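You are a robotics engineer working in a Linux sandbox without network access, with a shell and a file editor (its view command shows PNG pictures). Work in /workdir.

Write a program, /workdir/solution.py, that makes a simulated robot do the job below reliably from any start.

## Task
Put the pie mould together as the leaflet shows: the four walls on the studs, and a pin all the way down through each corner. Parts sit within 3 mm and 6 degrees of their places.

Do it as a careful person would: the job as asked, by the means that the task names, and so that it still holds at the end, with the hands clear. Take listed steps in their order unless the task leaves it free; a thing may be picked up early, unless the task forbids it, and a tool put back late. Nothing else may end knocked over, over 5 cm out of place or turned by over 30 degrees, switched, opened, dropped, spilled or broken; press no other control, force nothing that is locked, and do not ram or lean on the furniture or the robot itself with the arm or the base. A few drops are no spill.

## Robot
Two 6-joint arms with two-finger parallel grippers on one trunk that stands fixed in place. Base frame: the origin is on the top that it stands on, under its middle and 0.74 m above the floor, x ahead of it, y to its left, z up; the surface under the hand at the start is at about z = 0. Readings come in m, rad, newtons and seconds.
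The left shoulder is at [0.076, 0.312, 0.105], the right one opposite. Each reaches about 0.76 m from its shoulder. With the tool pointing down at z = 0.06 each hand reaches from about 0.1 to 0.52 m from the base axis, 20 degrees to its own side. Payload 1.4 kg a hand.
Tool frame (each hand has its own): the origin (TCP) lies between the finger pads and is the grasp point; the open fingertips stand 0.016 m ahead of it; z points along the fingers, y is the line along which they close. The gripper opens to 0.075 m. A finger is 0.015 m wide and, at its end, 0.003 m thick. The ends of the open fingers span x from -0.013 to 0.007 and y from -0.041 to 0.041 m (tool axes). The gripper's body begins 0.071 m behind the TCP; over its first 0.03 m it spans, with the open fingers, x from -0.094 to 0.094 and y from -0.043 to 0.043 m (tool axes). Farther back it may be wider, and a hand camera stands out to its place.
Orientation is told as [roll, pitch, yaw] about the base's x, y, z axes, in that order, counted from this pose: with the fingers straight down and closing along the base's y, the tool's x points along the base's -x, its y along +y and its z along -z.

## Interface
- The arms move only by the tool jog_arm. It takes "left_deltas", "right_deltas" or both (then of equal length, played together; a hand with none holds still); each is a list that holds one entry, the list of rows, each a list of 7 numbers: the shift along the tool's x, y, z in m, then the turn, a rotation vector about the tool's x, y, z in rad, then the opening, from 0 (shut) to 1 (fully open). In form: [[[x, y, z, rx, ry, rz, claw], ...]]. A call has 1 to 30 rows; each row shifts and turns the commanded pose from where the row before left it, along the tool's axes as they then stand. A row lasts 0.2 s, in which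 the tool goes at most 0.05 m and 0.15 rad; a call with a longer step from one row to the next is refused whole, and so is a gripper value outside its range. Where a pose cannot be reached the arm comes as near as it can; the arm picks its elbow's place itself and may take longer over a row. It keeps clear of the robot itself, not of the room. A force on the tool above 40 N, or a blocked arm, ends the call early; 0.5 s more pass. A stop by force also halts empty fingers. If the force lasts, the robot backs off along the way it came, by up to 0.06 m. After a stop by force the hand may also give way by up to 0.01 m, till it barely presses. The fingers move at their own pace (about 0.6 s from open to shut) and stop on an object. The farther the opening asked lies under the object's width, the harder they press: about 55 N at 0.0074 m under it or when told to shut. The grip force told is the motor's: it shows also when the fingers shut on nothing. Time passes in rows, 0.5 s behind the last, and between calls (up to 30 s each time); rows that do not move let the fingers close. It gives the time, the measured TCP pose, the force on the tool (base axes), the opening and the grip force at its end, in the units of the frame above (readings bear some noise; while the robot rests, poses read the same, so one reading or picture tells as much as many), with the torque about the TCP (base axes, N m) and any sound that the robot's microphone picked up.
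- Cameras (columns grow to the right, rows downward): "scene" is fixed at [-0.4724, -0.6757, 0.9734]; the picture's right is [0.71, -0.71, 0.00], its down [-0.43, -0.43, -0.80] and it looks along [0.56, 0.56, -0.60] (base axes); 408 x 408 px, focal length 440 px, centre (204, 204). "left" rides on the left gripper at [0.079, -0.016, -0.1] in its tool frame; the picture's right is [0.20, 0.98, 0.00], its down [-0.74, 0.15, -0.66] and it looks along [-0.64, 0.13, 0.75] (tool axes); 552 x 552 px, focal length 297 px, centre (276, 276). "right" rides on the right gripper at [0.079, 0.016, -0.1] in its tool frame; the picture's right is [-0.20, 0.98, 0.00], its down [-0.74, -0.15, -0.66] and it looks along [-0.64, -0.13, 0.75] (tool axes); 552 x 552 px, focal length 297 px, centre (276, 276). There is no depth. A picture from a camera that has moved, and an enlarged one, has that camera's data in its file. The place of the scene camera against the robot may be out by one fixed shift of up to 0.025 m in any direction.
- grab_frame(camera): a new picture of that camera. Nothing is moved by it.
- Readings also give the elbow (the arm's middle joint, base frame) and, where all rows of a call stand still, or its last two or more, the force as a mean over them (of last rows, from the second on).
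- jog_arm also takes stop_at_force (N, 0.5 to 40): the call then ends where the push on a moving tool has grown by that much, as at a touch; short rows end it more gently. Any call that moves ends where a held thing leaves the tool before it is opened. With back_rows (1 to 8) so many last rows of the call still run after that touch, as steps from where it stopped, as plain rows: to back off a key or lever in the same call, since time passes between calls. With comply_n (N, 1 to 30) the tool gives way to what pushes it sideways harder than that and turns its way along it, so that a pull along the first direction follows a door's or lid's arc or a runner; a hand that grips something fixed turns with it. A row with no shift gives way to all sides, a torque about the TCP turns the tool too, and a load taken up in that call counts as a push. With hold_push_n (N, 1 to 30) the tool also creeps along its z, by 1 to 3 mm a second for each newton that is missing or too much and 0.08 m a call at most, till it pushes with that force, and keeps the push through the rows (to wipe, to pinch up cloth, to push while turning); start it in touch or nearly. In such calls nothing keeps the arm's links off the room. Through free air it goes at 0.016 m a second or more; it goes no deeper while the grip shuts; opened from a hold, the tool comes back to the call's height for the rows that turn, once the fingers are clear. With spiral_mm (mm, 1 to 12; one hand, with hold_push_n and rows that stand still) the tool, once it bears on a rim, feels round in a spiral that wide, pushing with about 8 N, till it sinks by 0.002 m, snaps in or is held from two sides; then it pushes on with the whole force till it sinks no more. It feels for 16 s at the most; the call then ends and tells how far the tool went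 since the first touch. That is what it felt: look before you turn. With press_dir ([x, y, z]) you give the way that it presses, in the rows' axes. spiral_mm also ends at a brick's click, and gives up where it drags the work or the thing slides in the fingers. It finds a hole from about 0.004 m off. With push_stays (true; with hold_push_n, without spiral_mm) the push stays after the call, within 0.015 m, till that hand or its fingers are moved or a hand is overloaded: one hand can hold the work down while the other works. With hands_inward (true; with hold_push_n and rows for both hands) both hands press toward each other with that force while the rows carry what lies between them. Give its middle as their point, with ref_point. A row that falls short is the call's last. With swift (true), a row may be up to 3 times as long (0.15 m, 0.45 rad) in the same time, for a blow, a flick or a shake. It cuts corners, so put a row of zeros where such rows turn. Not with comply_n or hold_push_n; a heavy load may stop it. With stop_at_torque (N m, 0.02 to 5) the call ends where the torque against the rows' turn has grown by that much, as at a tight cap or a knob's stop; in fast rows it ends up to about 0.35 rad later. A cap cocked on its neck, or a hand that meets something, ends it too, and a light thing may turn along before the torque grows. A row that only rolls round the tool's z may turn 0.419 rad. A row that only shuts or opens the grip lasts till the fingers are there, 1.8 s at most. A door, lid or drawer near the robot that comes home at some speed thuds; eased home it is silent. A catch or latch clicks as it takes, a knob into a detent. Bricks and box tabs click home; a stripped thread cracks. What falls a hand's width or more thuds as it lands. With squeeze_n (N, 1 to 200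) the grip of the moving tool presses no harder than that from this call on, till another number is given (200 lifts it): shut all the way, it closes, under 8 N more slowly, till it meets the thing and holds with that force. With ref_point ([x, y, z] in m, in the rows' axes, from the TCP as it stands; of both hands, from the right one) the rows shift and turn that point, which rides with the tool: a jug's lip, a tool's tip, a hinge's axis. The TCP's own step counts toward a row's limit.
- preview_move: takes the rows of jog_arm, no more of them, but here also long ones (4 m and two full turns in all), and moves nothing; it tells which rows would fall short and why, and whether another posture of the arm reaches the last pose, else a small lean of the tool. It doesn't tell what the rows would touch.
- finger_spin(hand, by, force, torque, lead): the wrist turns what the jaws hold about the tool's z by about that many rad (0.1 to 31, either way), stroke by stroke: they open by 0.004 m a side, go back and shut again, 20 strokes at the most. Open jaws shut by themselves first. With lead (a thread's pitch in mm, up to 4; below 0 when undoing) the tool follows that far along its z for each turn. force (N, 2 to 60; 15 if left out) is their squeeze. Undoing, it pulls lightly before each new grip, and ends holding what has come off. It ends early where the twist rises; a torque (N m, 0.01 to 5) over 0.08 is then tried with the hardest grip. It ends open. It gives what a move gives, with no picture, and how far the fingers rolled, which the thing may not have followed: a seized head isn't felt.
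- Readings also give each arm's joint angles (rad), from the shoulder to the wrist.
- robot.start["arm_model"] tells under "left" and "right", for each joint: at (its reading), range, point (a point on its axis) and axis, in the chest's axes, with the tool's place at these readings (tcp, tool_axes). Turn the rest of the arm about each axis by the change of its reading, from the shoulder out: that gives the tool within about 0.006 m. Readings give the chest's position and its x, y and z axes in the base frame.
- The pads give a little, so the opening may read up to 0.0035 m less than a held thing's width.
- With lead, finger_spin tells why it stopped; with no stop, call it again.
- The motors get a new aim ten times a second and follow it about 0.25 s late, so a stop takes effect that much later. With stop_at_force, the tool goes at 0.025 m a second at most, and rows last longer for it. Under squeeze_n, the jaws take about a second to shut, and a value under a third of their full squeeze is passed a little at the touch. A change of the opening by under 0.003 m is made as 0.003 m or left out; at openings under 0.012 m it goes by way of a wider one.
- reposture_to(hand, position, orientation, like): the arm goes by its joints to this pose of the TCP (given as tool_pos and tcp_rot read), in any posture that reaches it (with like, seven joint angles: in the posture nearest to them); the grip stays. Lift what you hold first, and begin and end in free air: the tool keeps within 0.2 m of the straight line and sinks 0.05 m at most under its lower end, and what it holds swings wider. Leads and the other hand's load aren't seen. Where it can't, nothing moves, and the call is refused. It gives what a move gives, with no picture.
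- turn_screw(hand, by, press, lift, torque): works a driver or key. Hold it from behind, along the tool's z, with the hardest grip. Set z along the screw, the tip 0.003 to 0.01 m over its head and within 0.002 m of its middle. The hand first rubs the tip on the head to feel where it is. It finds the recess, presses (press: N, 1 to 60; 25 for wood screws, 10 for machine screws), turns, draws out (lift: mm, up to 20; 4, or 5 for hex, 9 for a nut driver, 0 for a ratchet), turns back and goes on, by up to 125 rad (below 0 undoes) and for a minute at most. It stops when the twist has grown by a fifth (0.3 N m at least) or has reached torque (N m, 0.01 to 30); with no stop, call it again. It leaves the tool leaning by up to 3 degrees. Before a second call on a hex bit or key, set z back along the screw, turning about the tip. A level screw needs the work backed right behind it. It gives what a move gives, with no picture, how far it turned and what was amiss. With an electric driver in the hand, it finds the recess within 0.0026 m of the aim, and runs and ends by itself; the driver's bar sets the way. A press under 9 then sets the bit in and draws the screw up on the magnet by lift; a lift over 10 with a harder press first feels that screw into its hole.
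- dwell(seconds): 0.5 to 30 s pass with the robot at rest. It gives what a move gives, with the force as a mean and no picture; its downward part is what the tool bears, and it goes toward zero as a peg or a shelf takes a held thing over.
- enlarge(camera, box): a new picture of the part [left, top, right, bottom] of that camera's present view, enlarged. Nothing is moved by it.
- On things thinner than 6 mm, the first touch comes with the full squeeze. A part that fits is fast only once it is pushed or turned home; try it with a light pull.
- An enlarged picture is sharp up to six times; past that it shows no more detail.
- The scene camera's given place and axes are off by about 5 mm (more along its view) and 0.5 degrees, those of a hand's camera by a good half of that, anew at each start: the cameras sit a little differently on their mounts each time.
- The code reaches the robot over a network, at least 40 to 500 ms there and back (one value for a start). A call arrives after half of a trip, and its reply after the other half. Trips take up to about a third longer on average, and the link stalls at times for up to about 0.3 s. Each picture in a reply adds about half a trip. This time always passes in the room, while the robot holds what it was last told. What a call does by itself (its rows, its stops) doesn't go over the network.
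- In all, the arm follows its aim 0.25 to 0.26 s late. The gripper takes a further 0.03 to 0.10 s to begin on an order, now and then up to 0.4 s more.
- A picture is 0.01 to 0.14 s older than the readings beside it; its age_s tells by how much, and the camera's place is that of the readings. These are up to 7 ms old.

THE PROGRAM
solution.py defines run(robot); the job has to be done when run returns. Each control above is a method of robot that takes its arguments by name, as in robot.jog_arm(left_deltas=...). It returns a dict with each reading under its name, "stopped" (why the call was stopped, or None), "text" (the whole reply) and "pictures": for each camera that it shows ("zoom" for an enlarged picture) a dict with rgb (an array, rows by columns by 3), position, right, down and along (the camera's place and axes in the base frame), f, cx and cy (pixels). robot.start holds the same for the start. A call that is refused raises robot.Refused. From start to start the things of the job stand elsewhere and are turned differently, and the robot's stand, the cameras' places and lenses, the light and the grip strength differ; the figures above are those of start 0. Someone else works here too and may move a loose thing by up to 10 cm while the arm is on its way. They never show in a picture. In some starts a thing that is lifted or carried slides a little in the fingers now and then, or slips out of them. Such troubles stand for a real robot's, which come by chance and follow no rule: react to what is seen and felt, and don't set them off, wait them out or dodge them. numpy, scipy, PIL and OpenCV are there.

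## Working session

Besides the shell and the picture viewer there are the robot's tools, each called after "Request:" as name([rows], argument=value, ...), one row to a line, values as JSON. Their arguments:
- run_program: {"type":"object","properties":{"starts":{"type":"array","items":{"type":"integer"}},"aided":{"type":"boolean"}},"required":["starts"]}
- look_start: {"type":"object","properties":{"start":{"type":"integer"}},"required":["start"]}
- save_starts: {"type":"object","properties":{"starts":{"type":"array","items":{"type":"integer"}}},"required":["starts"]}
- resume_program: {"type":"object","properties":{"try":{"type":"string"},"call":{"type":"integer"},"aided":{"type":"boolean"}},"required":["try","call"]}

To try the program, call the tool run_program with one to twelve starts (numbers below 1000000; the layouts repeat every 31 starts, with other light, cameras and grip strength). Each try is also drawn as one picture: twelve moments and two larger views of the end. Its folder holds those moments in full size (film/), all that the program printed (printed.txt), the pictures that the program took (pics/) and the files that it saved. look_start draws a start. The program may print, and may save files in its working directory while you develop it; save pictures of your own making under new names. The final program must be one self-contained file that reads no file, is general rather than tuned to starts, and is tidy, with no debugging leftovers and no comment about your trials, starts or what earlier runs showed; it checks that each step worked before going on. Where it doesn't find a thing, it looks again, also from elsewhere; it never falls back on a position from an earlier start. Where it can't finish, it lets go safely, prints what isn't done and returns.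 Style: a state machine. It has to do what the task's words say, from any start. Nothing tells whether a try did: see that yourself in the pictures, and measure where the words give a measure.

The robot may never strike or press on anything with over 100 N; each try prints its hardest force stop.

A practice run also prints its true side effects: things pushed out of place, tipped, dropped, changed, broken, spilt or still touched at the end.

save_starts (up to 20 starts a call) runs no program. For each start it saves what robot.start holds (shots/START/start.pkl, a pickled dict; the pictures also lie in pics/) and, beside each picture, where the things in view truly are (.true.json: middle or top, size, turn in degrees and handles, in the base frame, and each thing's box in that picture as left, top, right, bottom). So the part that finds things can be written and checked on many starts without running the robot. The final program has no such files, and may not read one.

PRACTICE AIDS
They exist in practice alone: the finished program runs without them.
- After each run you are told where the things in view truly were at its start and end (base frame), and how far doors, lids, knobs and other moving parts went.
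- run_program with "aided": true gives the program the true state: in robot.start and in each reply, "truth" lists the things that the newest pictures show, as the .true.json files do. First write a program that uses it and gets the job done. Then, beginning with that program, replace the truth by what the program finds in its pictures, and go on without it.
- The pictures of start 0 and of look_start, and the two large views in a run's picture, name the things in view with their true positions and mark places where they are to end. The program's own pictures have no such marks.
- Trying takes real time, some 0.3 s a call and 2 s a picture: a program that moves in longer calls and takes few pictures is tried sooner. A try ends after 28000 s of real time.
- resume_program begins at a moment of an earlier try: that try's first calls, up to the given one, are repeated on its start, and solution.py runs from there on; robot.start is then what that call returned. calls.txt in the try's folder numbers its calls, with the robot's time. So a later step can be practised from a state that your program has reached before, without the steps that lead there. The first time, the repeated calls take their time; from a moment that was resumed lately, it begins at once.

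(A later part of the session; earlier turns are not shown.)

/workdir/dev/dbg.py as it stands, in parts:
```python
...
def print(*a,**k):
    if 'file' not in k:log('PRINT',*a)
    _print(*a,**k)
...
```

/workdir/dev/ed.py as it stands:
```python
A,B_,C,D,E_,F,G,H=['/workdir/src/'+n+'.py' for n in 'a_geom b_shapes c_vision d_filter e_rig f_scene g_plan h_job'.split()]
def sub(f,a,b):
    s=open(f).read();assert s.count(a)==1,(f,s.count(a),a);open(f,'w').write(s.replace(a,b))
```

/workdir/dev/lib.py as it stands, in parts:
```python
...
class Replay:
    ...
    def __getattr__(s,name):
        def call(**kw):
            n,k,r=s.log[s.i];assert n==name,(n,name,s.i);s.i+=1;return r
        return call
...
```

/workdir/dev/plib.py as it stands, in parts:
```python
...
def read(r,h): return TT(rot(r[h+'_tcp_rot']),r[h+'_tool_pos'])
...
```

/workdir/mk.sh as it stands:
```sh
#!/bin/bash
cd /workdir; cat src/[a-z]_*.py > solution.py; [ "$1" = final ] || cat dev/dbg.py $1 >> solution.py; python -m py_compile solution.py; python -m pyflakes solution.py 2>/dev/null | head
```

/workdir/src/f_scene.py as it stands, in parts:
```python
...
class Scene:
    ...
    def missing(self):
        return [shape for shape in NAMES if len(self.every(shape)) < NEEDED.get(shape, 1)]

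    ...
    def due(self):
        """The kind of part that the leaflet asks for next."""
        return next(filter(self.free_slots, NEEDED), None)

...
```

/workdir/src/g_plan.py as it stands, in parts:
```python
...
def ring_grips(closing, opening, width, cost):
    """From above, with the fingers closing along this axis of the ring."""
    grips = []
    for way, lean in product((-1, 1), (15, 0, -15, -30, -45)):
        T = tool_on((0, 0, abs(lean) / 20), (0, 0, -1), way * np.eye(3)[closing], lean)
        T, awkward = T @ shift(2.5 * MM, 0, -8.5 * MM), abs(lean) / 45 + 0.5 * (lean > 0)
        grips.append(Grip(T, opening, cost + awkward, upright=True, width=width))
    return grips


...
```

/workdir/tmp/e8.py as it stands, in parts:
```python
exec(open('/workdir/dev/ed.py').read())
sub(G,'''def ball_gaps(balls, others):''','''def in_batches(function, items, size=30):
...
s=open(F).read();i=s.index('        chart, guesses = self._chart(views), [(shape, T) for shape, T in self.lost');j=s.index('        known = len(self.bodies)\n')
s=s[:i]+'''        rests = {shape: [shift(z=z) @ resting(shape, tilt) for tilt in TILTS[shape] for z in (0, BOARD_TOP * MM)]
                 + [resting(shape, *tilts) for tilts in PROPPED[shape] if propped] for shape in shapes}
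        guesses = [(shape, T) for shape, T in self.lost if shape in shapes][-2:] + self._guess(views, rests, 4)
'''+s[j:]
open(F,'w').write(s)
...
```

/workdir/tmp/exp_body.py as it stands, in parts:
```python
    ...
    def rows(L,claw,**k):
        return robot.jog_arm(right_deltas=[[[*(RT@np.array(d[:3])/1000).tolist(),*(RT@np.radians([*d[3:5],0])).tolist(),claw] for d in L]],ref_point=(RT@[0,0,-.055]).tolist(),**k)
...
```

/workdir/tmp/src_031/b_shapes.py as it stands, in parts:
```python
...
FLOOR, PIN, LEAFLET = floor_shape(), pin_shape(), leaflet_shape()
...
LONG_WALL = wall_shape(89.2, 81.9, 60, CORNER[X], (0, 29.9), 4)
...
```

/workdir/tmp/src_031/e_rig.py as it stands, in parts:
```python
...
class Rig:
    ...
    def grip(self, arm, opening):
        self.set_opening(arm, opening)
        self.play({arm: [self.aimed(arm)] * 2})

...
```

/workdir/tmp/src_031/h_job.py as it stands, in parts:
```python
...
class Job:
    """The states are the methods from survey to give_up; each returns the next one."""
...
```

```bash
cd /workdir; cat tmp/dA.txt tmp/dB.txt | grep start | awk '{print $1,$2,$3,$(NF-1)}' | tr '\n' ';'; cat > tmp/e9.py <<'EOF'
exec(open('/workdir/dev/ed.py').read())
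sub(G,'(0, 0, abs(lean) / 20)','(0, 0, (lean / 22) ** 2)')
EOF
python tmp/e9.py; cat > dev/inject2.py <<'EOF'


# ---- development: drop long walls on purpose while they are carried, and stop once both sit
class Proxy(Proxy):
    def __init__(s,r):
        super().__init__(r);s.rng=np.random.default_rng(int(abs(r.start['pictures']['left']['position'][0])*1e6)+int(r.start['pictures']['left']['rgb'].sum()))
        s.left=2
    def jog_arm(s,**k):
        send=Proxy.__mro__[1].__getattr__(s,'jog_arm')
        for arm in JOB.rig.arms:
            n=arm.name+'_deltas'
            if arm.load and n in k and s.left and arm.load.shape is LONG_WALL:
                st=[f.name for f in traceback.extract_stack()];rows=k[n][0]
                if 'travel' in st and len(rows)>4 and s.rng.random()<.8:
                    s.left-=1;cut=max(1,int(len(rows)*s.rng.uniform(.1,1)))
                    r=send(**{n:[rows[:cut]+[[0]*6+[.2 if JOB.step.grip.width<.02 else 1]]*3+[[0]*7]*4]});r=dict(r);r['stopped']='INJECTED: the held thing left the tool';return r
        return send(**k)
_ch=Job.choose
def choose(j):
    if j.scene.bodies and FLOOR not in j.scene.missing() and j.scene.due() is not LONG_WALL:print('long walls done');return None
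    if j.searches>=1 and CLOCK[0]>1100:print('out of time');return None
    return _ch(j)
Job.choose=choose
MOST_SETBACKS=8
EOF
sleep 100; ./mk.sh dev/inject2.py; cat tmp/dA.txt tmp/dB.txt | tail -n 22; pgrep -f disc2
```

```text
031_start172 12 12 [];031_start175 12 12 [];031_start169 12 12 [];030_start100 12 12 [];030_start101 12 12 [];030_start99 12 12 [];029_start95 12 12 [];029_start96 12 12 [];028_start106 12 12 [];028_start119 12 12 [];028_start125 12 12 [];028_start154 12 12 [];025_start111 12 12 [];025_start120 12 12 [];025_start93 12 12 [];bare (10, 10)
loaded (96, 96)
031_start172 12 12 [ 1.  0. -0.] [] 249
031_start175 12 12 [-2.  0. -1.] [] 252
031_start169 12 12 [ 0.  0. -0.] [] 254
030_start100 12 12 [-1.  0.  0.] [] 254
030_start101 12 12 [ 0. -0. -0.] [] 278
030_start99 12 12 [-0.  2. -0.] [] 326
029_start95 12 12 [-1.  1. -0.] [] 326
029_start96 12 12 [1. 1. 0.] [] 326
029_start97 12 12 [-1.  0.  0.] ['pin d1 yaw9 tilt-0'] 326
bare (10, 11)
loaded (96, 96)
028_start106 12 12 [1. 0. 0.] [] 247
028_start119 12 12 [0. 0. 0.] [] 247
028_start125 12 12 [0. 0. 0.] [] 253
028_start154 12 12 [ 0. -0.  0.] [] 253
025_start111 12 12 [-0. -0.  0.] [] 253
025_start120 12 12 [ 1. -4.  0.] [] 253
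025_start93 12 12 [1. 0. 0.] [] 253
023_start79 12 12 [ 0. -0.  0.] [] 253
023_start82 12 12 [0. 0. 1.] [] 254
2611
2612
```

```bash
cd /workdir; pkill -f disc2; (while true; do echo $(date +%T) $(free -m | awk '/Mem/{print $3,$7}') $(ps -eo rss,cmd --sort=-rss | awk 'NR>1&&NR<5{printf "%d ",$1/1024}'); sleep 10; done > tmp/mem.txt 2>&1 &)
```

```text
(no output)
```

Request:
run_program(starts=[166,171,174,176,177,178,179,180,181,182,183,184], aided=true)

```text
start 166: the program ran to its end; ended at 440 s after 204 calls; force stops 0; side effects: none; picture: runs/032_start166/film.png
truly, at the start (base frame, m): mould floor middle [0.344, -0.045, 0.009], turned 160.0 degrees; long mould wall middle [0.417, 0.329, 0.043], turned 90.0 degrees; short mould wall middle [0.243, 0.253, 0.043], turned -172.0 degrees; mould pin middle [0.269, 0.303, 0.051], turned -92.0 degrees; mould pin middle [0.231, 0.355, 0.051], turned -92.0 degrees; long mould wall middle [0.361, -0.367, 0.043], turned -113.0 degrees; short mould wall middle [0.252, -0.24, 0.043], turned -17.0 degrees; mould pin middle [0.265, -0.363, 0.051], turned -113.0 degrees; mould pin middle [0.208, -0.393, 0.051], turned -113.0 degrees; pale mould parts board middle [0.308, 0.265, 0.021], turned -92.0 degrees; dark mould parts board middle [0.315, -0.347, 0.021], turned -113.0 degrees; mould leaflet middle [0.626, 0.266, 0.133], turned -85.0 degrees
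truly, at the end (base frame, m): mould floor middle [0.344, -0.045, 0.009], turned 160.0 degrees; long mould wall middle [0.329, -0.087, 0.037], turned -20.0 degrees; short mould wall middle [0.243, 0.253, 0.043], turned -172.0 degrees; mould pin middle [0.231, 0.355, 0.051], turned -92.0 degrees; long mould wall middle [0.36, -0.004, 0.037], turned 160.0 degrees; short mould wall middle [0.252, -0.24, 0.043], turned -17.0 degrees; mould pin middle [0.265, -0.363, 0.051], turned -113.0 degrees; mould pin middle [0.208, -0.393, 0.051], turned -113.0 degrees; dark mould parts board middle [0.315, -0.347, 0.021], turned -113.0 degrees; pale mould parts board middle [0.308, 0.265, 0.021], turned -92.0 degrees; mould leaflet middle [0.626, 0.266, 0.133], turned -85.0 degrees
Setback in line_up: INJECTED: the held thing left the tool.
Setback in recover: the long wall is not where it was.
Setback in hand_over: INJECTED: the held thing left the tool.
Setback in recover: the long wall is not where it was.
long walls done
Not in place: 2 of 2 short walls, 4 of 4 pins

start 171: the program ran to its end; ended at 627 s after 249 calls; force stops 0; side effects: none; picture: runs/032_start171/film.png
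truly, at the start (base frame, m): mould floor middle [0.255, 0.042, 0.009], turned -83.0 degrees; long mould wall middle [0.308, 0.448, 0.043], turned -78.0 degrees; short mould wall middle [0.408, 0.203, 0.043], turned 22.0 degrees; long mould wall middle [0.459, -0.192, 0.043], turned -63.0 degrees; short mould wall middle [0.227, -0.238, 0.043], turned 92.0 degrees; dark mould parts board middle [0.331, -0.279, 0.021], turned -86.0 degrees; pale mould parts board middle [0.292, 0.323, 0.021], turned -89.0 degrees; mould leaflet middle [0.647, 0.327, 0.133], turned -80.0 degrees
truly, at the end (base frame, m): mould floor middle [0.255, 0.042, 0.009], turned -83.0 degrees; long mould wall middle [0.298, 0.047, 0.037], turned 97.0 degrees; short mould wall middle [0.409, 0.153, 0.007], turned 6.0 degrees; mould pin middle [0.251, 0.358, 0.051], turned -89.0 degrees; long mould wall middle [0.21, 0.036, 0.037], turned -83.0 degrees; short mould wall middle [0.227, -0.238, 0.043], turned 92.0 degrees; pale mould parts board middle [0.292, 0.323, 0.021], turned -89.0 degrees; dark mould parts board middle [0.331, -0.279, 0.021], turned -86.0 degrees; mould leaflet middle [0.651, 0.327, 0.133], turned -80.0 degrees
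Setback in line_up: INJECTED: the held thing left the tool.
Setback in recover: the long wall is not where it was.
Setback in line_up: INJECTED: the held thing left the tool.
Setback in recover: the long wall is not where it was.
Setback in line_up: stopped in row 5 (left hand): the held thing left the tool; the commanded pose is now the measured one.
Setback in recover: the long wall is not where it was.
long walls done
Not in place: 2 of 2 short walls, 4 of 4 pins

start 174: the program ran to its end; ended at 420 s after 175 calls; force stops 0; side effects: none; picture: runs/032_start174/film.png
truly, at the start (base frame, m): mould floor middle [0.29, 0.023, 0.009], turned -172.0 degrees; long mould wall middle [0.422, 0.328, 0.043], turned 110.0 degrees; short mould wall middle [0.202, 0.168, 0.038], turned -90.0 degrees; long mould wall middle [0.48, -0.192, 0.039], turned 80.0 degrees; short mould wall middle [0.36, -0.178, 0.043], turned -124.0 degrees; mould pin middle [0.29, -0.31, 0.051], turned -82.0 degrees; mould pin middle [0.257, -0.365, 0.051], turned -82.0 degrees; dark mould parts board middle [0.326, -0.272, 0.021], turned -82.0 degrees; pale mould parts board middle [0.31, 0.325, 0.021], turned -90.0 degrees; mould leaflet middle [0.648, 0.339, 0.133], turned -88.0 degrees; press leaflet middle [0.135, -0.369, -0.179], turned 180.0 degrees
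truly, at the end (base frame, m): mould floor middle [0.29, 0.023, 0.009], turned -172.0 degrees; long mould wall middle [0.283, 0.067, 0.037], turned -172.0 degrees; short mould wall middle [0.202, 0.168, 0.038], turned -90.0 degrees; mould pin middle [0.27, 0.361, 0.051], turned -90.0 degrees; mould pin middle [0.23, 0.411, 0.051], turned -90.0 degrees; long mould wall middle [0.297, -0.021, 0.037], turned 8.0 degrees; short mould wall middle [0.357, -0.177, 0.043], turned -118.0 degrees; mould pin middle [0.29, -0.31, 0.051], turned -82.0 degrees; mould pin middle [0.257, -0.365, 0.051], turned -82.0 degrees; dark mould parts board middle [0.326, -0.272, 0.021], turned -82.0 degrees; pale mould parts board middle [0.31, 0.325, 0.021], turned -90.0 degrees; press leaflet middle [0.135, -0.369, -0.179], turned 180.0 degrees
Setback in line_up: INJECTED: the held thing left the tool.
Setback in recover: the long wall is not where it was.
Setback in hand_over: INJECTED: the held thing left the tool.
Setback in recover: the long wall is not where it was.
long walls done
Not in place: 2 of 2 short walls, 4 of 4 pins

start 176: the program ran to its end; ended at 690 s after 239 calls; force stops 0; side effects: none; picture: runs/032_start176/film.png
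truly, at the start (base frame, m): mould floor middle [0.411, 0.047, 0.009], turned -4.0 degrees; long mould wall middle [0.324, 0.439, 0.043], turned -89.0 degrees; short mould wall middle [0.276, 0.191, 0.031], turned 76.0 degrees; mould pin middle [0.267, 0.404, 0.051], turned -87.0 degrees; mould pin middle [0.224, 0.452, 0.051], turned -87.0 degrees; long mould wall middle [0.457, -0.28, 0.043], turned -169.0 degrees; short mould wall middle [0.397, -0.17, 0.043], turned -81.0 degrees; mould pin middle [0.342, -0.231, 0.051], turned -87.0 degrees; mould pin middle [0.305, -0.284, 0.051], turned -87.0 degrees; dark mould parts board middle [0.38, -0.195, 0.021], turned -87.0 degrees; pale mould parts board middle [0.309, 0.37, 0.021], turned -87.0 degrees; mould leaflet middle [0.593, 0.377, 0.133], turned -91.0 degrees; gift box leaflet middle [0.034, 0.4, -0.179], turned -90.0 degrees; press leaflet middle [0.135, -0.319, -0.179], turned 180.0 degrees
truly, at the end (base frame, m): mould floor middle [0.411, 0.047, 0.009], turned -4.0 degrees; long mould wall middle [0.345, 0.028, 0.05], turned -116.0 degrees; short mould wall middle [0.276, 0.191, 0.031], turned 76.0 degrees; mould pin middle [0.267, 0.404, 0.051], turned -87.0 degrees; mould pin middle [0.224, 0.452, 0.051], turned -87.0 degrees; long mould wall middle [0.415, 0.091, 0.037], turned 176.0 degrees; short mould wall middle [0.397, -0.17, 0.043], turned -81.0 degrees; mould pin middle [0.342, -0.231, 0.051], turned -87.0 degrees; mould pin middle [0.305, -0.284, 0.051], turned -87.0 degrees; pale mould parts board middle [0.309, 0.37, 0.021], turned -87.0 degrees; dark mould parts board middle [0.38, -0.195, 0.021], turned -87.0 degrees; mould leaflet middle [0.593, 0.377, 0.133], turned -91.0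 degrees
Setback in set_aside: INJECTED: the held thing left the tool.
Setback in recover: the long wall is not where it was.
Setback in hand_over: INJECTED: the held thing left the tool.
Setback in recover: the long wall is not where it was.
Setback in choose: a long wall is not to be seen.
Setback in choose: a long wall is not to be seen.
Setback in choose: a long wall is not to be seen.
Setback in choose: a long wall is not to be seen.
Not in place: 1 of 2 long walls, 2 of 2 short walls, 4 of 4 pins

start 177: the program ran to its end; ended at 509 s after 195 calls; force stops 0; side effects: none; picture: runs/032_start177/film.png
truly, at the start (base frame, m): mould floor middle [0.405, 0.13, 0.009], turned -164.0 degrees; long mould wall middle [0.39, 0.522, 0.043], turned 119.0 degrees; short mould wall middle [0.205, 0.374, 0.043], turned -112.0 degrees; mould pin middle [0.254, 0.497, 0.051], turned -84.0 degrees; long mould wall middle [0.463, -0.09, 0.042], turned 141.0 degrees; short mould wall middle [0.176, -0.157, 0.043], turned -160.0 degrees; dark mould parts board middle [0.307, -0.128, 0.021], turned -88.0 degrees; pale mould parts board middle [0.298, 0.465, 0.021], turned -84.0 degrees; mould leaflet middle [0.637, 0.463, 0.133], turned -94.0 degrees
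truly, at the end (base frame, m): mould floor middle [0.405, 0.13, 0.009], turned -164.0 degrees; long mould wall middle [0.416, 0.092, 0.038], turned 16.0 degrees; short mould wall middle [0.205, 0.374, 0.043], turned -112.0 degrees; mould pin middle [0.254, 0.497, 0.051], turned -84.0 degrees; long mould wall middle [0.393, 0.173, 0.037], turned -164.0 degrees; short mould wall middle [0.176, -0.157, 0.043], turned -160.0 degrees; pale mould parts board middle [0.298, 0.465, 0.021], turned -84.0 degrees; dark mould parts board middle [0.307, -0.128, 0.021], turned -88.0 degrees; mould leaflet middle [0.637, 0.463, 0.133], turned -94.0 degrees
truly, parts that move: blue gift box right front ear turns from 90 (shut) to 0 (open) degrees: -0 at the start, -0 to -0 on the way, -0 at the end; blue gift box front wall turns from 90 (shut) to 0 (open) degrees: 0 at the start, 0 to 0 on the way, 0 at the end
Setback in line_up: INJECTED: the held thing left the tool.
Setback in recover: the long wall is not where it was.
Setback in line_up: INJECTED: the held thing left the tool.
Setback in recover: the long wall is not where it was.
long walls done
Not in place: 2 of 2 short walls, 4 of 4 pins

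start 178: the program ran to its end; ended at 508 s after 204 calls; force stops 0; side effects: none; picture: runs/032_start178/film.png
truly, at the start (base frame, m): mould floor middle [0.297, 0.194, 0.009], turned -176.0 degrees; long mould wall middle [0.335, 0.467, 0.043], turned 101.0 degrees; short mould wall middle [0.222, 0.451, 0.043], turned -77.0 degrees; mould pin middle [0.27, 0.511, 0.051], turned -90.0 degrees; mould pin middle [0.23, 0.561, 0.051], turned -90.0 degrees; long mould wall middle [0.469, -0.051, 0.043], turned 73.0 degrees; short mould wall middle [0.131, -0.215, 0.01], turned 89.0 degrees; mould pin middle [0.283, -0.161, 0.051], turned -96.0 degrees; mould pin middle [0.238, -0.207, 0.051], turned -96.0 degrees; dark mould parts board middle [0.327, -0.131, 0.021], turned -96.0 degrees; pale mould parts board middle [0.31, 0.475, 0.021], turned -90.0 degrees; gift box leaflet middle [0.034, 0.5, -0.179], turned -90.0 degrees; press leaflet middle [0.135, -0.219, -0.179], turned 180.0 degrees
truly, at the end (base frame, m): mould floor middle [0.297, 0.194, 0.009], turned -176.0 degrees; long mould wall middle [0.293, 0.239, 0.037], turned -176.0 degrees; short mould wall middle [0.222, 0.451, 0.043], turned -77.0 degrees; mould pin middle [0.23, 0.561, 0.051], turned -90.0 degrees; long mould wall middle [0.299, 0.15, 0.037], turned 4.0 degrees; short mould wall middle [0.131, -0.215, 0.01], turned 89.0 degrees; mould pin middle [0.283, -0.161, 0.051], turned -96.0 degrees; mould pin middle [0.238, -0.207, 0.051], turned -96.0 degrees; pale mould parts board middle [0.31, 0.475, 0.021], turned -90.0 degrees; dark mould parts board middle [0.327, -0.131, 0.021], turned -96.0 degrees; mould leaflet middle [0.63, 0.441, 0.133],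 turned -103.0 degrees
Setback in line_up: INJECTED: the held thing left the tool.
Setback in recover: the long wall is not where it was.
Setback in line_up: INJECTED: the held thing left the tool.
Setback in recover: the long wall is not where it was.
long walls done
Not in place: 2 of 2 short walls, 4 of 4 pins

start 179: the program ran to its end; ended at 346 s after 134 calls; force stops 0; side effects: none; picture: runs/032_start179/film.png
truly, at the start (base frame, m): mould floor middle [0.238, 0.063, 0.009], turned 109.0 degrees; long mould wall middle [0.356, 0.367, 0.043], turned -92.0 degrees; short mould wall middle [0.308, 0.33, 0.043], turned -87.0 degrees; mould pin middle [0.266, 0.406, 0.051], turned -92.0 degrees; mould pin middle [0.228, 0.457, 0.051], turned -92.0 degrees; long mould wall middle [0.351, -0.311, 0.043], turned 86.0 degrees; short mould wall middle [0.187, -0.216, 0.043], turned 156.0 degrees; mould pin middle [0.273, -0.279, 0.051], turned -88.0 degrees; mould pin middle [0.234, -0.33, 0.051], turned -88.0 degrees; dark mould parts board middle [0.312, -0.244, 0.021], turned -88.0 degrees; pale mould parts board middle [0.305, 0.368, 0.021], turned -92.0 degrees; mould leaflet middle [0.607, 0.353, 0.133], turned -99.0 degrees; press leaflet middle [0.135, -0.319, -0.179], turned 180.0 degrees
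truly, at the end (base frame, m): mould floor middle [0.238, 0.063, 0.009], turned 109.0 degrees; long mould wall middle [0.195, 0.048, 0.037], turned -71.0 degrees; short mould wall middle [0.308, 0.33, 0.043], turned -87.0 degrees; mould pin middle [0.266, 0.406, 0.051], turned -92.0 degrees; mould pin middle [0.228, 0.457, 0.051], turned -92.0 degrees; long mould wall middle [0.28, 0.077, 0.037], turned 109.0 degrees; short mould wall middle [0.187, -0.216, 0.043], turned 156.0 degrees; mould pin middle [0.273, -0.279, 0.051], turned -88.0 degrees; mould pin middle [0.235, -0.33, 0.051], turned -88.0 degrees; dark mould parts board middle [0.312, -0.244, 0.021], turned -88.0 degrees; pale mould parts board middle [0.305, 0.368, 0.021], turned -92.0 degrees; mould leaflet middle [0.607, 0.353, 0.133], turned -99.0 degrees; press leaflet middle [0.135, -0.319, -0.179], turned 180.0 degrees
Setback in line_up: the rows must be a list of 1 to 30 entries.
Setback in line_up: INJECTED: the held thing left the tool.
Setback in recover: the long wall is not where it was.
long walls done
Not in place: 2 of 2 short walls, 4 of 4 pins

start 180: the program ran to its end; ended at 471 s after 224 calls; force stops 0; side effects: none; picture: runs/032_start180/film.png
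truly, at the start (base frame, m): mould floor middle [0.393, 0.095, 0.009], turned 88.0 degrees; long mould wall middle [0.347, 0.378, 0.043], turned -88.0 degrees; short mould wall middle [0.279, 0.235, 0.019], turned -172.0 degrees; mould pin middle [0.254, 0.409, 0.051], turned -88.0 degrees; mould pin middle [0.212, 0.458, 0.051], turned -88.0 degrees; long mould wall middle [0.454, -0.269, 0.043], turned 98.0 degrees; short mould wall middle [0.289, -0.139, 0.043], turned 86.0 degrees; mould pin middle [0.399, -0.278, 0.051], turned -78.0 degrees; mould pin middle [0.371, -0.335, 0.051], turned -78.0 degrees; dark mould parts board middle [0.431, -0.236, 0.021], turned -78.0 degrees; pale mould parts board middle [0.296, 0.376, 0.021], turned -88.0 degrees; mould leaflet middle [0.594, 0.34, 0.133], turned -90.0 degrees
truly, at the end (base frame, m): mould floor middle [0.393, 0.095, 0.009], turned 88.0 degrees; long mould wall middle [0.437, 0.094, 0.037], turned 88.0 degrees; short mould wall middle [0.279, 0.235, 0.019], turned -172.0 degrees; mould pin middle [0.254, 0.409, 0.051], turned -88.0 degrees; mould pin middle [0.212, 0.458, 0.051], turned -88.0 degrees; long mould wall middle [0.349, 0.098, 0.037], turned -92.0 degrees; short mould wall middle [0.289, -0.139, 0.043], turned 86.0 degrees; mould pin middle [0.399, -0.278, 0.051], turned -78.0 degrees; mould pin middle [0.371, -0.335, 0.051], turned -78.0 degrees; pale mould parts board middle [0.296, 0.376, 0.021], turned -88.0 degrees; mould leaflet middle [0.597, 0.34, 0.133], turned -90.0 degrees; dark mould parts board middle [0.431, -0.236, 0.021], turned -78.0 degrees
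Setback in line_up: INJECTED: the held thing left the tool.
Setback in recover: the long wall is not where it was.
Setback in line_up: INJECTED: the held thing left the tool.
Setback in recover: the long wall is not where it was.
long walls done
Not in place: 2 of 2 short walls, 4 of 4 pins

start 181: the program ran to its end; ended at 381 s after 362 calls; force stops 0; side effects: none; picture: runs/032_start181/film.png
truly, at the start (base frame, m): mould floor middle [0.214, -0.018, 0.009], turned 4.0 degrees; long mould wall middle [0.436, 0.266, 0.043], turned 70.0 degrees; short mould wall middle [0.429, 0.129, 0.031], turned 176.0 degrees; mould pin middle [0.27, 0.311, 0.051], turned -90.0 degrees; mould pin middle [0.23, 0.361, 0.051], turned -90.0 degrees; long mould wall middle [0.413, -0.437, 0.043], turned 103.0 degrees; short mould wall middle [0.46, -0.21, 0.043], turned 52.0 degrees; mould pin middle [0.314, -0.354, 0.051], turned -90.0 degrees; dark mould parts board middle [0.354, -0.321, 0.021], turned -90.0 degrees; pale mould parts board middle [0.31, 0.275, 0.021], turned -90.0 degrees; mould leaflet middle [0.635, 0.309, 0.133], turned -81.0 degrees
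truly, at the end (base frame, m): mould floor middle [0.214, -0.018, 0.009], turned 4.0 degrees; long mould wall middle [0.436, 0.266, 0.043], turned 70.0 degrees; short mould wall middle [0.429, 0.129, 0.031], turned 176.0 degrees; mould pin middle [0.27, 0.311, 0.051], turned -90.0 degrees; long mould wall middle [0.321, -0.429, 0.022], turned 57.0 degrees; short mould wall middle [0.46, -0.21, 0.043], turned 52.0 degrees; mould pin middle [0.312, -0.356, 0.051], turned -91.0 degrees; mould pin middle [0.274, -0.405, 0.051], turned -90.0 degrees; dark mould parts board middle [0.354, -0.321, 0.021], turned -90.0 degrees; pale mould parts board middle [0.31, 0.275, 0.021], turned -90.0 degrees
Setback in line_up: the rows must be a list of 1 to 30 entries.
Setback in give_up: INJECTED: the held thing left the tool.
Setback in give_up: the long wall is not where it was.
Not in place: 2 of 2 long walls, 2 of 2 short walls, 4 of 4 pins

start 182: the program ran to its end; ended at 832 s after 282 calls; force stops 0; side effects: none; picture: runs/032_start182/film.png
truly, at the start (base frame, m): mould floor middle [0.392, -0.058, 0.009], turned 173.0 degrees; long mould wall middle [0.353, 0.274, 0.043], turned -92.0 degrees; short mould wall middle [0.223, 0.156, 0.022], turned 2.0 degrees; mould pin middle [0.264, 0.313, 0.051], turned -92.0 degrees; mould pin middle [0.225, 0.364, 0.051], turned -92.0 degrees; long mould wall middle [0.423, -0.246, 0.043], turned 147.0 degrees; short mould wall middle [0.14, -0.397, 0.01], turned 88.0 degrees; mould pin middle [0.288, -0.367, 0.051], turned -95.0 degrees; mould pin middle [0.243, -0.413, 0.051], turned -95.0 degrees; dark mould parts board middle [0.331, -0.337, 0.021], turned -95.0 degrees; pale mould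 parts board middle [0.302, 0.276, 0.021], turned -92.0 degrees; mould leaflet middle [0.632, 0.248, 0.133], turned -89.0 degrees
truly, at the end (base frame, m): mould floor middle [0.392, -0.058, 0.009], turned 173.0 degrees; long mould wall middle [0.405, 0.028, 0.013], turned -8.0 degrees; short mould wall middle [0.223, 0.156, 0.022], turned 2.0 degrees; mould pin middle [0.264, 0.313, 0.051], turned -92.0 degrees; mould pin middle [0.225, 0.364, 0.051], turned -92.0 degrees; long mould wall middle [0.399, -0.014, 0.037], turned 173.0 degrees; short mould wall middle [0.14, -0.397, 0.01], turned 88.0 degrees; mould pin middle [0.288, -0.367, 0.051], turned -95.0 degrees; mould pin middle [0.243, -0.413, 0.051], turned -95.0 degrees; dark mould parts board middle [0.331, -0.337, 0.021], turned -95.0 degrees; pale mould parts board middle [0.302, 0.276, 0.021], turned -92.0 degrees; press leaflet middle [0.135, -0.419, -0.179], turned 180.0 degrees
Setback in line_up: stopped in row 6 (left hand): the held thing left the tool; the commanded pose is now the measured one.
Setback in recover: the long wall is not where it was.
Setback in hand_over: INJECTED: the held thing left the tool.
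Setback in recover: the long wall is not where it was.
Setback in choose: the long wall lies where no hand can get at it.
Setback in choose: the long wall lies where no hand can get at it.
Setback in choose: the long wall lies where no hand can get at it.
Setback in choose: a long wall is not to be seen.
Not in place: 1 of 2 long walls, 2 of 2 short walls, 4 of 4 pins

start 183: the program ran to its end; ended at 361 s after 161 calls; force stops 0; side effects: none; picture: runs/032_start183/film.png
truly, at the start (base frame, m): mould floor middle [0.265, 0.067, 0.009], turned -58.0 degrees; long mould wall middle [0.283, 0.584, 0.01], turned -27.0 degrees; short mould wall middle [0.425, 0.366, 0.022], turned -42.0 degrees; mould pin middle [0.264, 0.416, 0.051], turned -94.0 degrees; mould pin middle [0.228, 0.469, 0.051], turned -94.0 degrees; long mould wall middle [0.497, -0.076, 0.004], turned 113.0 degrees; short mould wall middle [0.422, -0.3, 0.043], turned -155.0 degrees; dark mould parts board middle [0.318, -0.246, 0.021], turned -84.0 degrees; pale mould parts board middle [0.303, 0.378, 0.021], turned -94.0 degrees; mould leaflet middle [0.684, 0.37, 0.133], turned -91.0 degrees
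truly, at the end (base frame, m): mould floor middle [0.265, 0.067, 0.009], turned -58.0 degrees; long mould wall middle [0.302, 0.091, 0.037], turned 121.0 degrees; short mould wall middle [0.425, 0.366, 0.022], turned -42.0 degrees; mould pin middle [0.264, 0.416, 0.051], turned -94.0 degrees; mould pin middle [0.228, 0.469, 0.051], turned -94.0 degrees; long mould wall middle [0.227, 0.043, 0.037], turned -58.0 degrees; short mould wall middle [0.422, -0.3, 0.043], turned -155.0 degrees; mould pin middle [0.281, -0.284, 0.051], turned -84.0 degrees; mould pin middle [0.246, -0.337, 0.051], turned -84.0 degrees; dark mould parts board middle [0.318, -0.246, 0.021], turned -84.0 degrees; pale mould parts board middle [0.303, 0.378, 0.021], turned -94.0 degrees
truly, parts that move: blue gift box right front ear turns from 90 (shut) to 0 (open) degrees: -0 at the start, -0 to -0 on the way, -0 at the end; blue gift box front wall turns from 90 (shut) to 0 (open) degrees: 0 at the start, 0 to 0 on the way, 0 at the end
Setback in hand_over: the rows must be a list of 1 to 30 entries.
Setback in hand_over: left hand out of reach, approached as far as the arm can.
Setback in hand_over: INJECTED: the held thing left the tool.
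Setback in recover: the long wall is not where it was.
long walls done
Not in place: 2 of 2 short walls, 4 of 4 pins

start 184: the program ran to its end; ended at 392 s after 168 calls; force stops 0; side effects: none; picture: runs/032_start184/film.png
truly, at the start (base frame, m): mould floor middle [0.336, -0.01, 0.009], turned 29.0 degrees; long mould wall middle [0.361, 0.275, 0.043], turned -90.0 degrees; short mould wall middle [0.31, 0.232, 0.043], turned -67.0 degrees; long mould wall middle [0.374, -0.364, 0.043], turned 102.0 degrees; short mould wall middle [0.161, -0.481, 0.01], turned 132.0 degrees; mould pin middle [0.297, -0.393, 0.051], turned -77.0 degrees; mould pin middle [0.27, -0.451, 0.051], turned -77.0 degrees; pale mould parts board middle [0.31, 0.275, 0.021], turned -90.0 degrees; dark mould parts board middle [0.329, -0.351, 0.021], turned -77.0 degrees; mould leaflet middle [0.637, 0.279, 0.133], turned -80.0 degrees
truly, at the end (base frame, m): mould floor middle [0.336, -0.01, 0.009], turned 29.0 degrees; long mould wall middle [0.358, -0.049, 0.037], turned 29.0 degrees; short mould wall middle [0.31, 0.232, 0.043], turned -67.0 degrees; long mould wall middle [0.315, 0.029, 0.037], turned -151.0 degrees; short mould wall middle [0.161, -0.481, 0.01], turned 132.0 degrees; mould pin middle [0.297, -0.393, 0.051], turned -77.0 degrees; mould pin middle [0.27, -0.451, 0.051], turned -77.0 degrees; pale mould parts board middle [0.31, 0.275, 0.021], turned -90.0 degrees; mould leaflet middle [0.637, 0.279, 0.133], turned -80.0 degrees; dark mould parts board middle [0.329, -0.351, 0.021], turned -77.0 degrees
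Setback in line_up: INJECTED: the held thing left the tool.
Setback in recover: the long wall is not where it was.
Setback in hand_over: INJECTED: the held thing left the tool.
Setback in recover: the long wall is not where it was.
long walls done
Not in place: 2 of 2 short walls, 4 of 4 pins
```

```bash
cd /workdir; pkill -f "free -m"; sort -k2 -n tmp/mem.txt | tail -n 2; sed -n 14,48p runs/032_start181/log.txt | cut -c1-170; grep -c . runs/032_start181/log.txt;  grep -n -E "PRINT|SURVEY|FETCH|LINE_UP|HAND_OVER|SET_ASIDE|found long|STOP" runs/032_start{176,182}/log.txt | cut -c14-160 | head -80
```

```text
04:33:39 2365 1619 252 250 243
04:34:00 2366 1617 255 250 249
  33.8 FETCH long5 right slot 1 cost 0.4 grip[0.0 0.4 52.2 0.0 180.0 0.0] 0.034
  33.8    route r 1 [-0.34  0.18  1.57  1.02  0.03 -0.09]
  65.9    v14 r x1.0 long5 q0.60 n167 d[-1.3 0.7 0.0 0.3 0.5 0.1] 
  65.9   grasp right long5 grip[0.0 0.4 52.2 0.0 180.0 0.0] 0.034 up
  65.9    route r 1 [-0.48  0.43  1.34  1.29  0.02  0.82]
  70.6    v15 r x1.0 long5 q0.78 n230 d[1.6 -2.4 -0.4 -0.2 -0.4 -0.1] 
  72.8    glide r miss [-1.4  0.6 -1.9] 0.5deg F [-0.  0. -1.]
  74.2    glide r miss [-0.3 -0.5 -1.3] 0.2deg F [-1.  0. -1.]
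  76.6    glide r miss [-0.1 -1.3  2.1] 0.4deg F [ 2. -0. -0.]
  77.9    glide r miss [ 0.4 -0.5  1.6] 0.4deg F [-1.  0. -0.]
  79.3    glide r miss [-0.3 -0.3  0.3] 0.2deg F [-3.  0. -0.]
  80.6    grip r 0 -> 0.0026 54.3
  83.1    glide r miss [ 0.4 -1.2 -3.3] 0.5deg F [ 4. -2. -0.]
  83.1    v16 r x1.0 long5 q0.77 n143 d[-0.8 0.5 -1.3 0.1 -0.2 -0.2] hold[0.9 0.3 1.1 -0.1 -0.1 0.1]
  83.1 LINE_UP long5 right slot 1 cost 0.4 grip[0.0 0.4 52.2 0.0 180.0 0.0] 0.034
  83.1    route r 2 [1.06 0.41 1.29 1.37 0.   0.93]
  83.1 PRINT Setback in line_up: the rows must be a list of 1 to 30 entries.
  83.1 RECOVER
  83.1    v17 r x1.0 long5 q0.79 n143 d[0.0 0.3 -0.3 0.1 -0.2 -0.2] hold[1.1 0.2 1.4 -0.1 -0.3 0.1]
  83.1 LINE_UP long5 right slot 1 cost 0.4 grip[0.0 0.4 52.2 0.0 180.0 0.0] 0.034
  83.1    route r 1 [ 1.06  0.41  1.29  1.37 -0.    0.93]
  86.5    v18 r x1.0 floor0 q0.00 n0 UNSEEN d[0.0 0.0 0.0 0.0 0.0 -0.0] 
  86.5    v18 r x1.0 long5 q0.77 n142 d[0.0 0.0 0.0 -0.1 -0.3 0.0] hold[1.3 0.2 1.4 -0.1 -0.5 0.1]
  86.5    v19 r x1.0 long5 q0.78 n142 d[-0.0 0.0 0.0 -0.1 -0.2 0.0] hold[1.4 0.3 1.4 -0.0 -0.7 0.1]
  86.5 LINE_UP long5 right slot 1 cost 0.4 grip[0.0 0.4 52.2 0.0 180.0 0.0] 0.034
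  86.5    route r 1 [ 1.05  0.41  1.29  1.37 -0.01  0.93]
  89.1    v20 r x1.0 floor0 q0.00 n0 UNSEEN d[0.0 -0.0 0.0 -0.0 0.0 0.0] 
  89.1    v20 r x1.0 long5 q0.77 n143 d[-0.0 0.0 0.1 -0.0 -0.2 0.0] hold[1.5 0.3 1.4 -0.0 -0.8 0.1]
  89.1    v21 r x1.0 long5 q0.77 n143 d[-0.0 0.0 0.0 -0.0 -0.1 0.0] hold[1.6 0.3 1.3 -0.0 -0.8 0.1]
  89.1 LINE_UP long5 right slot 1 cost 0.4 grip[0.0 0.4 52.2 0.0 180.0 0.0] 0.034
  89.1    route r 1 [ 1.05  0.42  1.28  1.38 -0.01  0.93]
  91.5    v22 r x1.0 floor0 q0.00 n0 UNSEEN d[0.0 0.0 0.0 -0.0 -0.0 0.0] 
  91.5    v22 r x1.0 long5 q0.77 n143 d[-0.0 0.0 -0.0 -0.0 -0.1 0.0] hold[1.6 0.3 1.4 -0.0 -0.9 0.1]
  91.5    v23 r x1.0 long5 q0.77 n143 d[-0.0 0.0 -0.0 -0.0 -0.0 0.0] hold[1.6 0.3 1.4 -0.0 -0.9 0.1]
  91.5 LINE_UP long5 right slot 1 cost 0.4 grip[0.0 0.4 52.2 0.0 180.0 0.0] 0.034
582
t176/log.txt:1:   0.0 SURVEY
t176/log.txt:7:  38.5    found long5 [ 0.464 -0.281  0.042] yaw 12 tilt -0 None on None
t176/log.txt:9:  38.5    found long7 [0.328 0.441 0.044] yaw 92 tilt -1 None on None
t176/log.txt:14:  38.5 FETCH long5 right slot 1 cost 1.1 grip[-8.0 0.4 53.5 0.0 150.0 0.0] 0.034
t176/log.txt:25:  84.8 LINE_UP long5 right slot 1 cost 1.0 grip[-8.0 0.4 53.5 0.0 150.0 0.0] 0.034
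t176/log.txt:73: 143.0 FETCH long7 left slot 0 cost 2.3 grip[-35.9 0.4 52.5 178.5 0.0 -23.5] 0.034
t176/log.txt:86: 170.1 SET_ASIDE long7 left slot 0 cost 2.2 grip[-35.9 0.4 52.5 178.5 0.0 -23.5] 0.034
t176/log.txt:88: 204.5    STOP INJECTED: the held thing left the tool
t176/log.txt:89: 204.5 PRINT Setback in set_aside: INJECTED: the held thing left the tool.
t176/log.txt:91: 204.5 PRINT Setback in recover: the long wall is not where it was.
t176/log.txt:93: 204.5 SURVEY
t176/log.txt:100: 245.6    found long5 [0.421 0.092 0.038] yaw -4 tilt -0 1 on floor0
t176/log.txt:106: 245.6    found long12 [0.359 0.421 0.022] yaw -77 tilt -94 None on None
t176/log.txt:111: 278.4 FETCH long12 left slot 0 cost 13.8 grip[0.0 -3.7 30.0 -80.0 0.0 0.0] 0.075
t176/log.txt:124: 307.5 HAND_OVER long12 left slot 0 cost 13.9 grip[0.0 -3.7 30.0 0.0 115.7 137.9] 0.075
t176/log.txt:127: 318.0    STOP INJECTED: the held thing left the tool
t176/log.txt:128: 318.0 PRINT Setback in hand_over: INJECTED: the held thing left the tool.
t176/log.txt:130: 318.0 PRINT Setback in recover: the long wall is not where it was.
t176/log.txt:132: 318.0 SURVEY
t176/log.txt:139: 360.0    found long5 [0.421 0.092 0.038] yaw -4 tilt -0 1 on floor0
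t176/log.txt:149: 393.0 SURVEY
t176/log.txt:156: 431.5    found long5 [0.421 0.092 0.038] yaw -4 tilt -0 1 on floor0
t176/log.txt:166: 464.6 PRINT Setback in choose: a long wall is not to be seen.
t176/log.txt:168: 464.6 SURVEY
t176/log.txt:175: 504.3    found long5 [0.421 0.092 0.038] yaw -4 tilt -0 1 on floor0
t176/log.txt:185: 537.5 PRINT Setback in choose: a long wall is not to be seen.
t176/log.txt:187: 537.5 SURVEY
t176/log.txt:194: 577.3    found long5 [0.421 0.092 0.038] yaw -4 tilt -0 1 on floor0
t176/log.txt:204: 610.3 PRINT Setback in choose: a long wall is not to be seen.
t176/log.txt:206: 610.3 SURVEY
t176/log.txt:213: 649.2    found long5 [0.421 0.092 0.038] yaw -4 tilt -0 1 on floor0
t176/log.txt:223: 683.3 PRINT Setback in choose: a long wall is not to be seen.
t176/log.txt:227: 689.3 PRINT Not in place: 1 of 2 long walls, 2 of 2 short walls, 4 of 4 pins
t182/log.txt:1:   0.0 SURVEY
t182/log.txt:7:  42.6    found long5 [0.363 0.275 0.044] yaw 88 tilt -1 None on None
t182/log.txt:8:  42.6    found long6 [ 0.435 -0.247  0.045] yaw -33 tilt 0 None on None
t182/log.txt:14:  42.6 FETCH long6 right slot 1 cost 0.7 grip[-8.0 0.4 53.5 0.0 150.0 0.0] 0.034
t182/log.txt:25:  90.0 LINE_UP long6 right slot 1 cost 0.7 grip[-8.0 0.4 53.5 0.0 150.0 0.0] 0.034
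t182/log.txt:83: 163.9 FETCH long5 left slot 0 cost 1.2 grip[8.0 0.4 53.5 173.9 0.0 -46.6] 0.034
t182/log.txt:98: 194.5 LINE_UP long5 left slot 0 cost 1.3 grip[8.0 0.4 53.5 173.9 0.0 -46.6] 0.034
t182/log.txt:102: 208.0    STOP stopped in row 6 (left hand): the held thing left the tool; the commanded pose is now the measured one
t182/log.txt:103: 208.0 PRINT Setback in line_up: stopped in row 6 (left hand): the held thing left the tool; the commanded pose is now the measure
t182/log.txt:105: 208.0 PRINT Setback in recover: the long wall is not where it was.
t182/log.txt:107: 208.0 SURVEY
t182/log.txt:114: 255.0    found long6 [ 0.41  -0.014  0.038] yaw -7 tilt -0 1 on floor0
t182/log.txt:120: 255.0    found long12 [ 0.397 -0.067  0.022] yaw 173 tilt 89 None on None
t182/log.txt:125: 289.2 FETCH long12 right slot 0 cost 13.8 grip[0.0 20.5 1.5 90.0 0.0 0.0] 0.024
t182/log.txt:143: 329.5 HAND_OVER long12 right slot 0 cost 13.8 grip[0.0 20.5 1.5 90.0 0.0 0.0] 0.024
t182/log.txt:145: 338.3    STOP INJECTED: the held thing left the tool
t182/log.txt:146: 338.3 PRINT Setback in hand_over: INJECTED: the held thing left the tool.
t182/log.txt:148: 338.3 PRINT Setback in recover: the long wall is not where it was.
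t182/log.txt:150: 338.3 SURVEY
t182/log.txt:157: 384.6    found long6 [ 0.41  -0.014  0.038] yaw -7 tilt -0 1 on floor0
t182/log.txt:167: 418.4 SURVEY
t182/log.txt:174: 463.7    found long6 [ 0.41  -0.014  0.038] yaw -7 tilt -0 1 on floor0
t182/log.txt:180: 463.7    found long13 [0.077 0.294 0.007] yaw -89 tilt -101 None on None
t182/log.txt:185: 497.4 PRINT Setback in choose: the long wall lies where no hand can get at it.
t182/log.txt:187: 497.4 SURVEY
t182/log.txt:194: 546.6    found long6 [ 0.41  -0.014  0.038] yaw -7 tilt -0 1 on floor0
t182/log.txt:200: 546.6    found long14 [0.076 0.293 0.005] yaw -90 tilt -102 None on None
t182/log.txt:205: 580.8 PRINT Setback in choose: the long wall lies where no hand can get at it.
t182/log.txt:207: 580.8 SURVEY
t182/log.txt:214: 629.9    found long6 [ 0.41  -0.014  0.038] yaw -7 tilt -0 1 on floor0
t182/log.txt:220: 629.9    found long15 [0.074 0.291 0.002] yaw -91 tilt -104 None on None
t182/log.txt:225: 663.5 PRINT Setback in choose: the long wall lies where no hand can get at it.
t182/log.txt:227: 663.5 SURVEY
t182/log.txt:234: 712.2    found long6 [ 0.41  -0.014  0.038] yaw -7 tilt -0 1 on floor0
t182/log.txt:244: 745.6 SURVEY
t182/log.txt:251: 791.8    found long6 [ 0.41  -0.014  0.038] yaw -7 tilt -0 1 on floor0
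t182/log.txt:261: 825.6 PRINT Setback in choose: a long wall is not to be seen.
t182/log.txt:265: 831.5 PRINT Not in place: 1 of 2 long walls, 2 of 2 short walls, 4 of 4 pins
```

```bash
cd /workdir; ls; wc -l src/*.py; cat mk.sh; awk 'length>110' src/*.py | head
```

```text
__pycache__
dev
mk.sh
pics
runs
shots
solution.py
src
start0
tmp
tools_mont.py
   192 src/a_geom.py
   209 src/b_shapes.py
   275 src/c_vision.py
   142 src/d_filter.py
   188 src/e_rig.py
   328 src/f_scene.py
   454 src/g_plan.py
   478 src/h_job.py
  2266 total
#!/bin/bash
cd /workdir; cat src/[a-z]_*.py > solution.py; [ "$1" = final ] || cat dev/dbg.py $1 >> solution.py; python -m py_compile solution.py; python -m pyflakes solution.py 2>/dev/null | head
                    channel += share * (cv2.remap(sheet, pixels / 2, None, cv2.INTER_LINEAR) - np.float32(128))
            self._admit(views, self._guess(views, boards, 3), spread((8, 8, 0.3), (0.05, 0.05, 2)), 2 * PUSHED)
        rests = {shape: [shift(z=z) @ resting(shape, tilt) for tilt in TILTS[shape] for z in (0, BOARD_TOP * MM)]
        guesses = [(shape, T) for shape, T in self.lost if shape in shapes][-2:] + self._guess(views, rests, 4)
```

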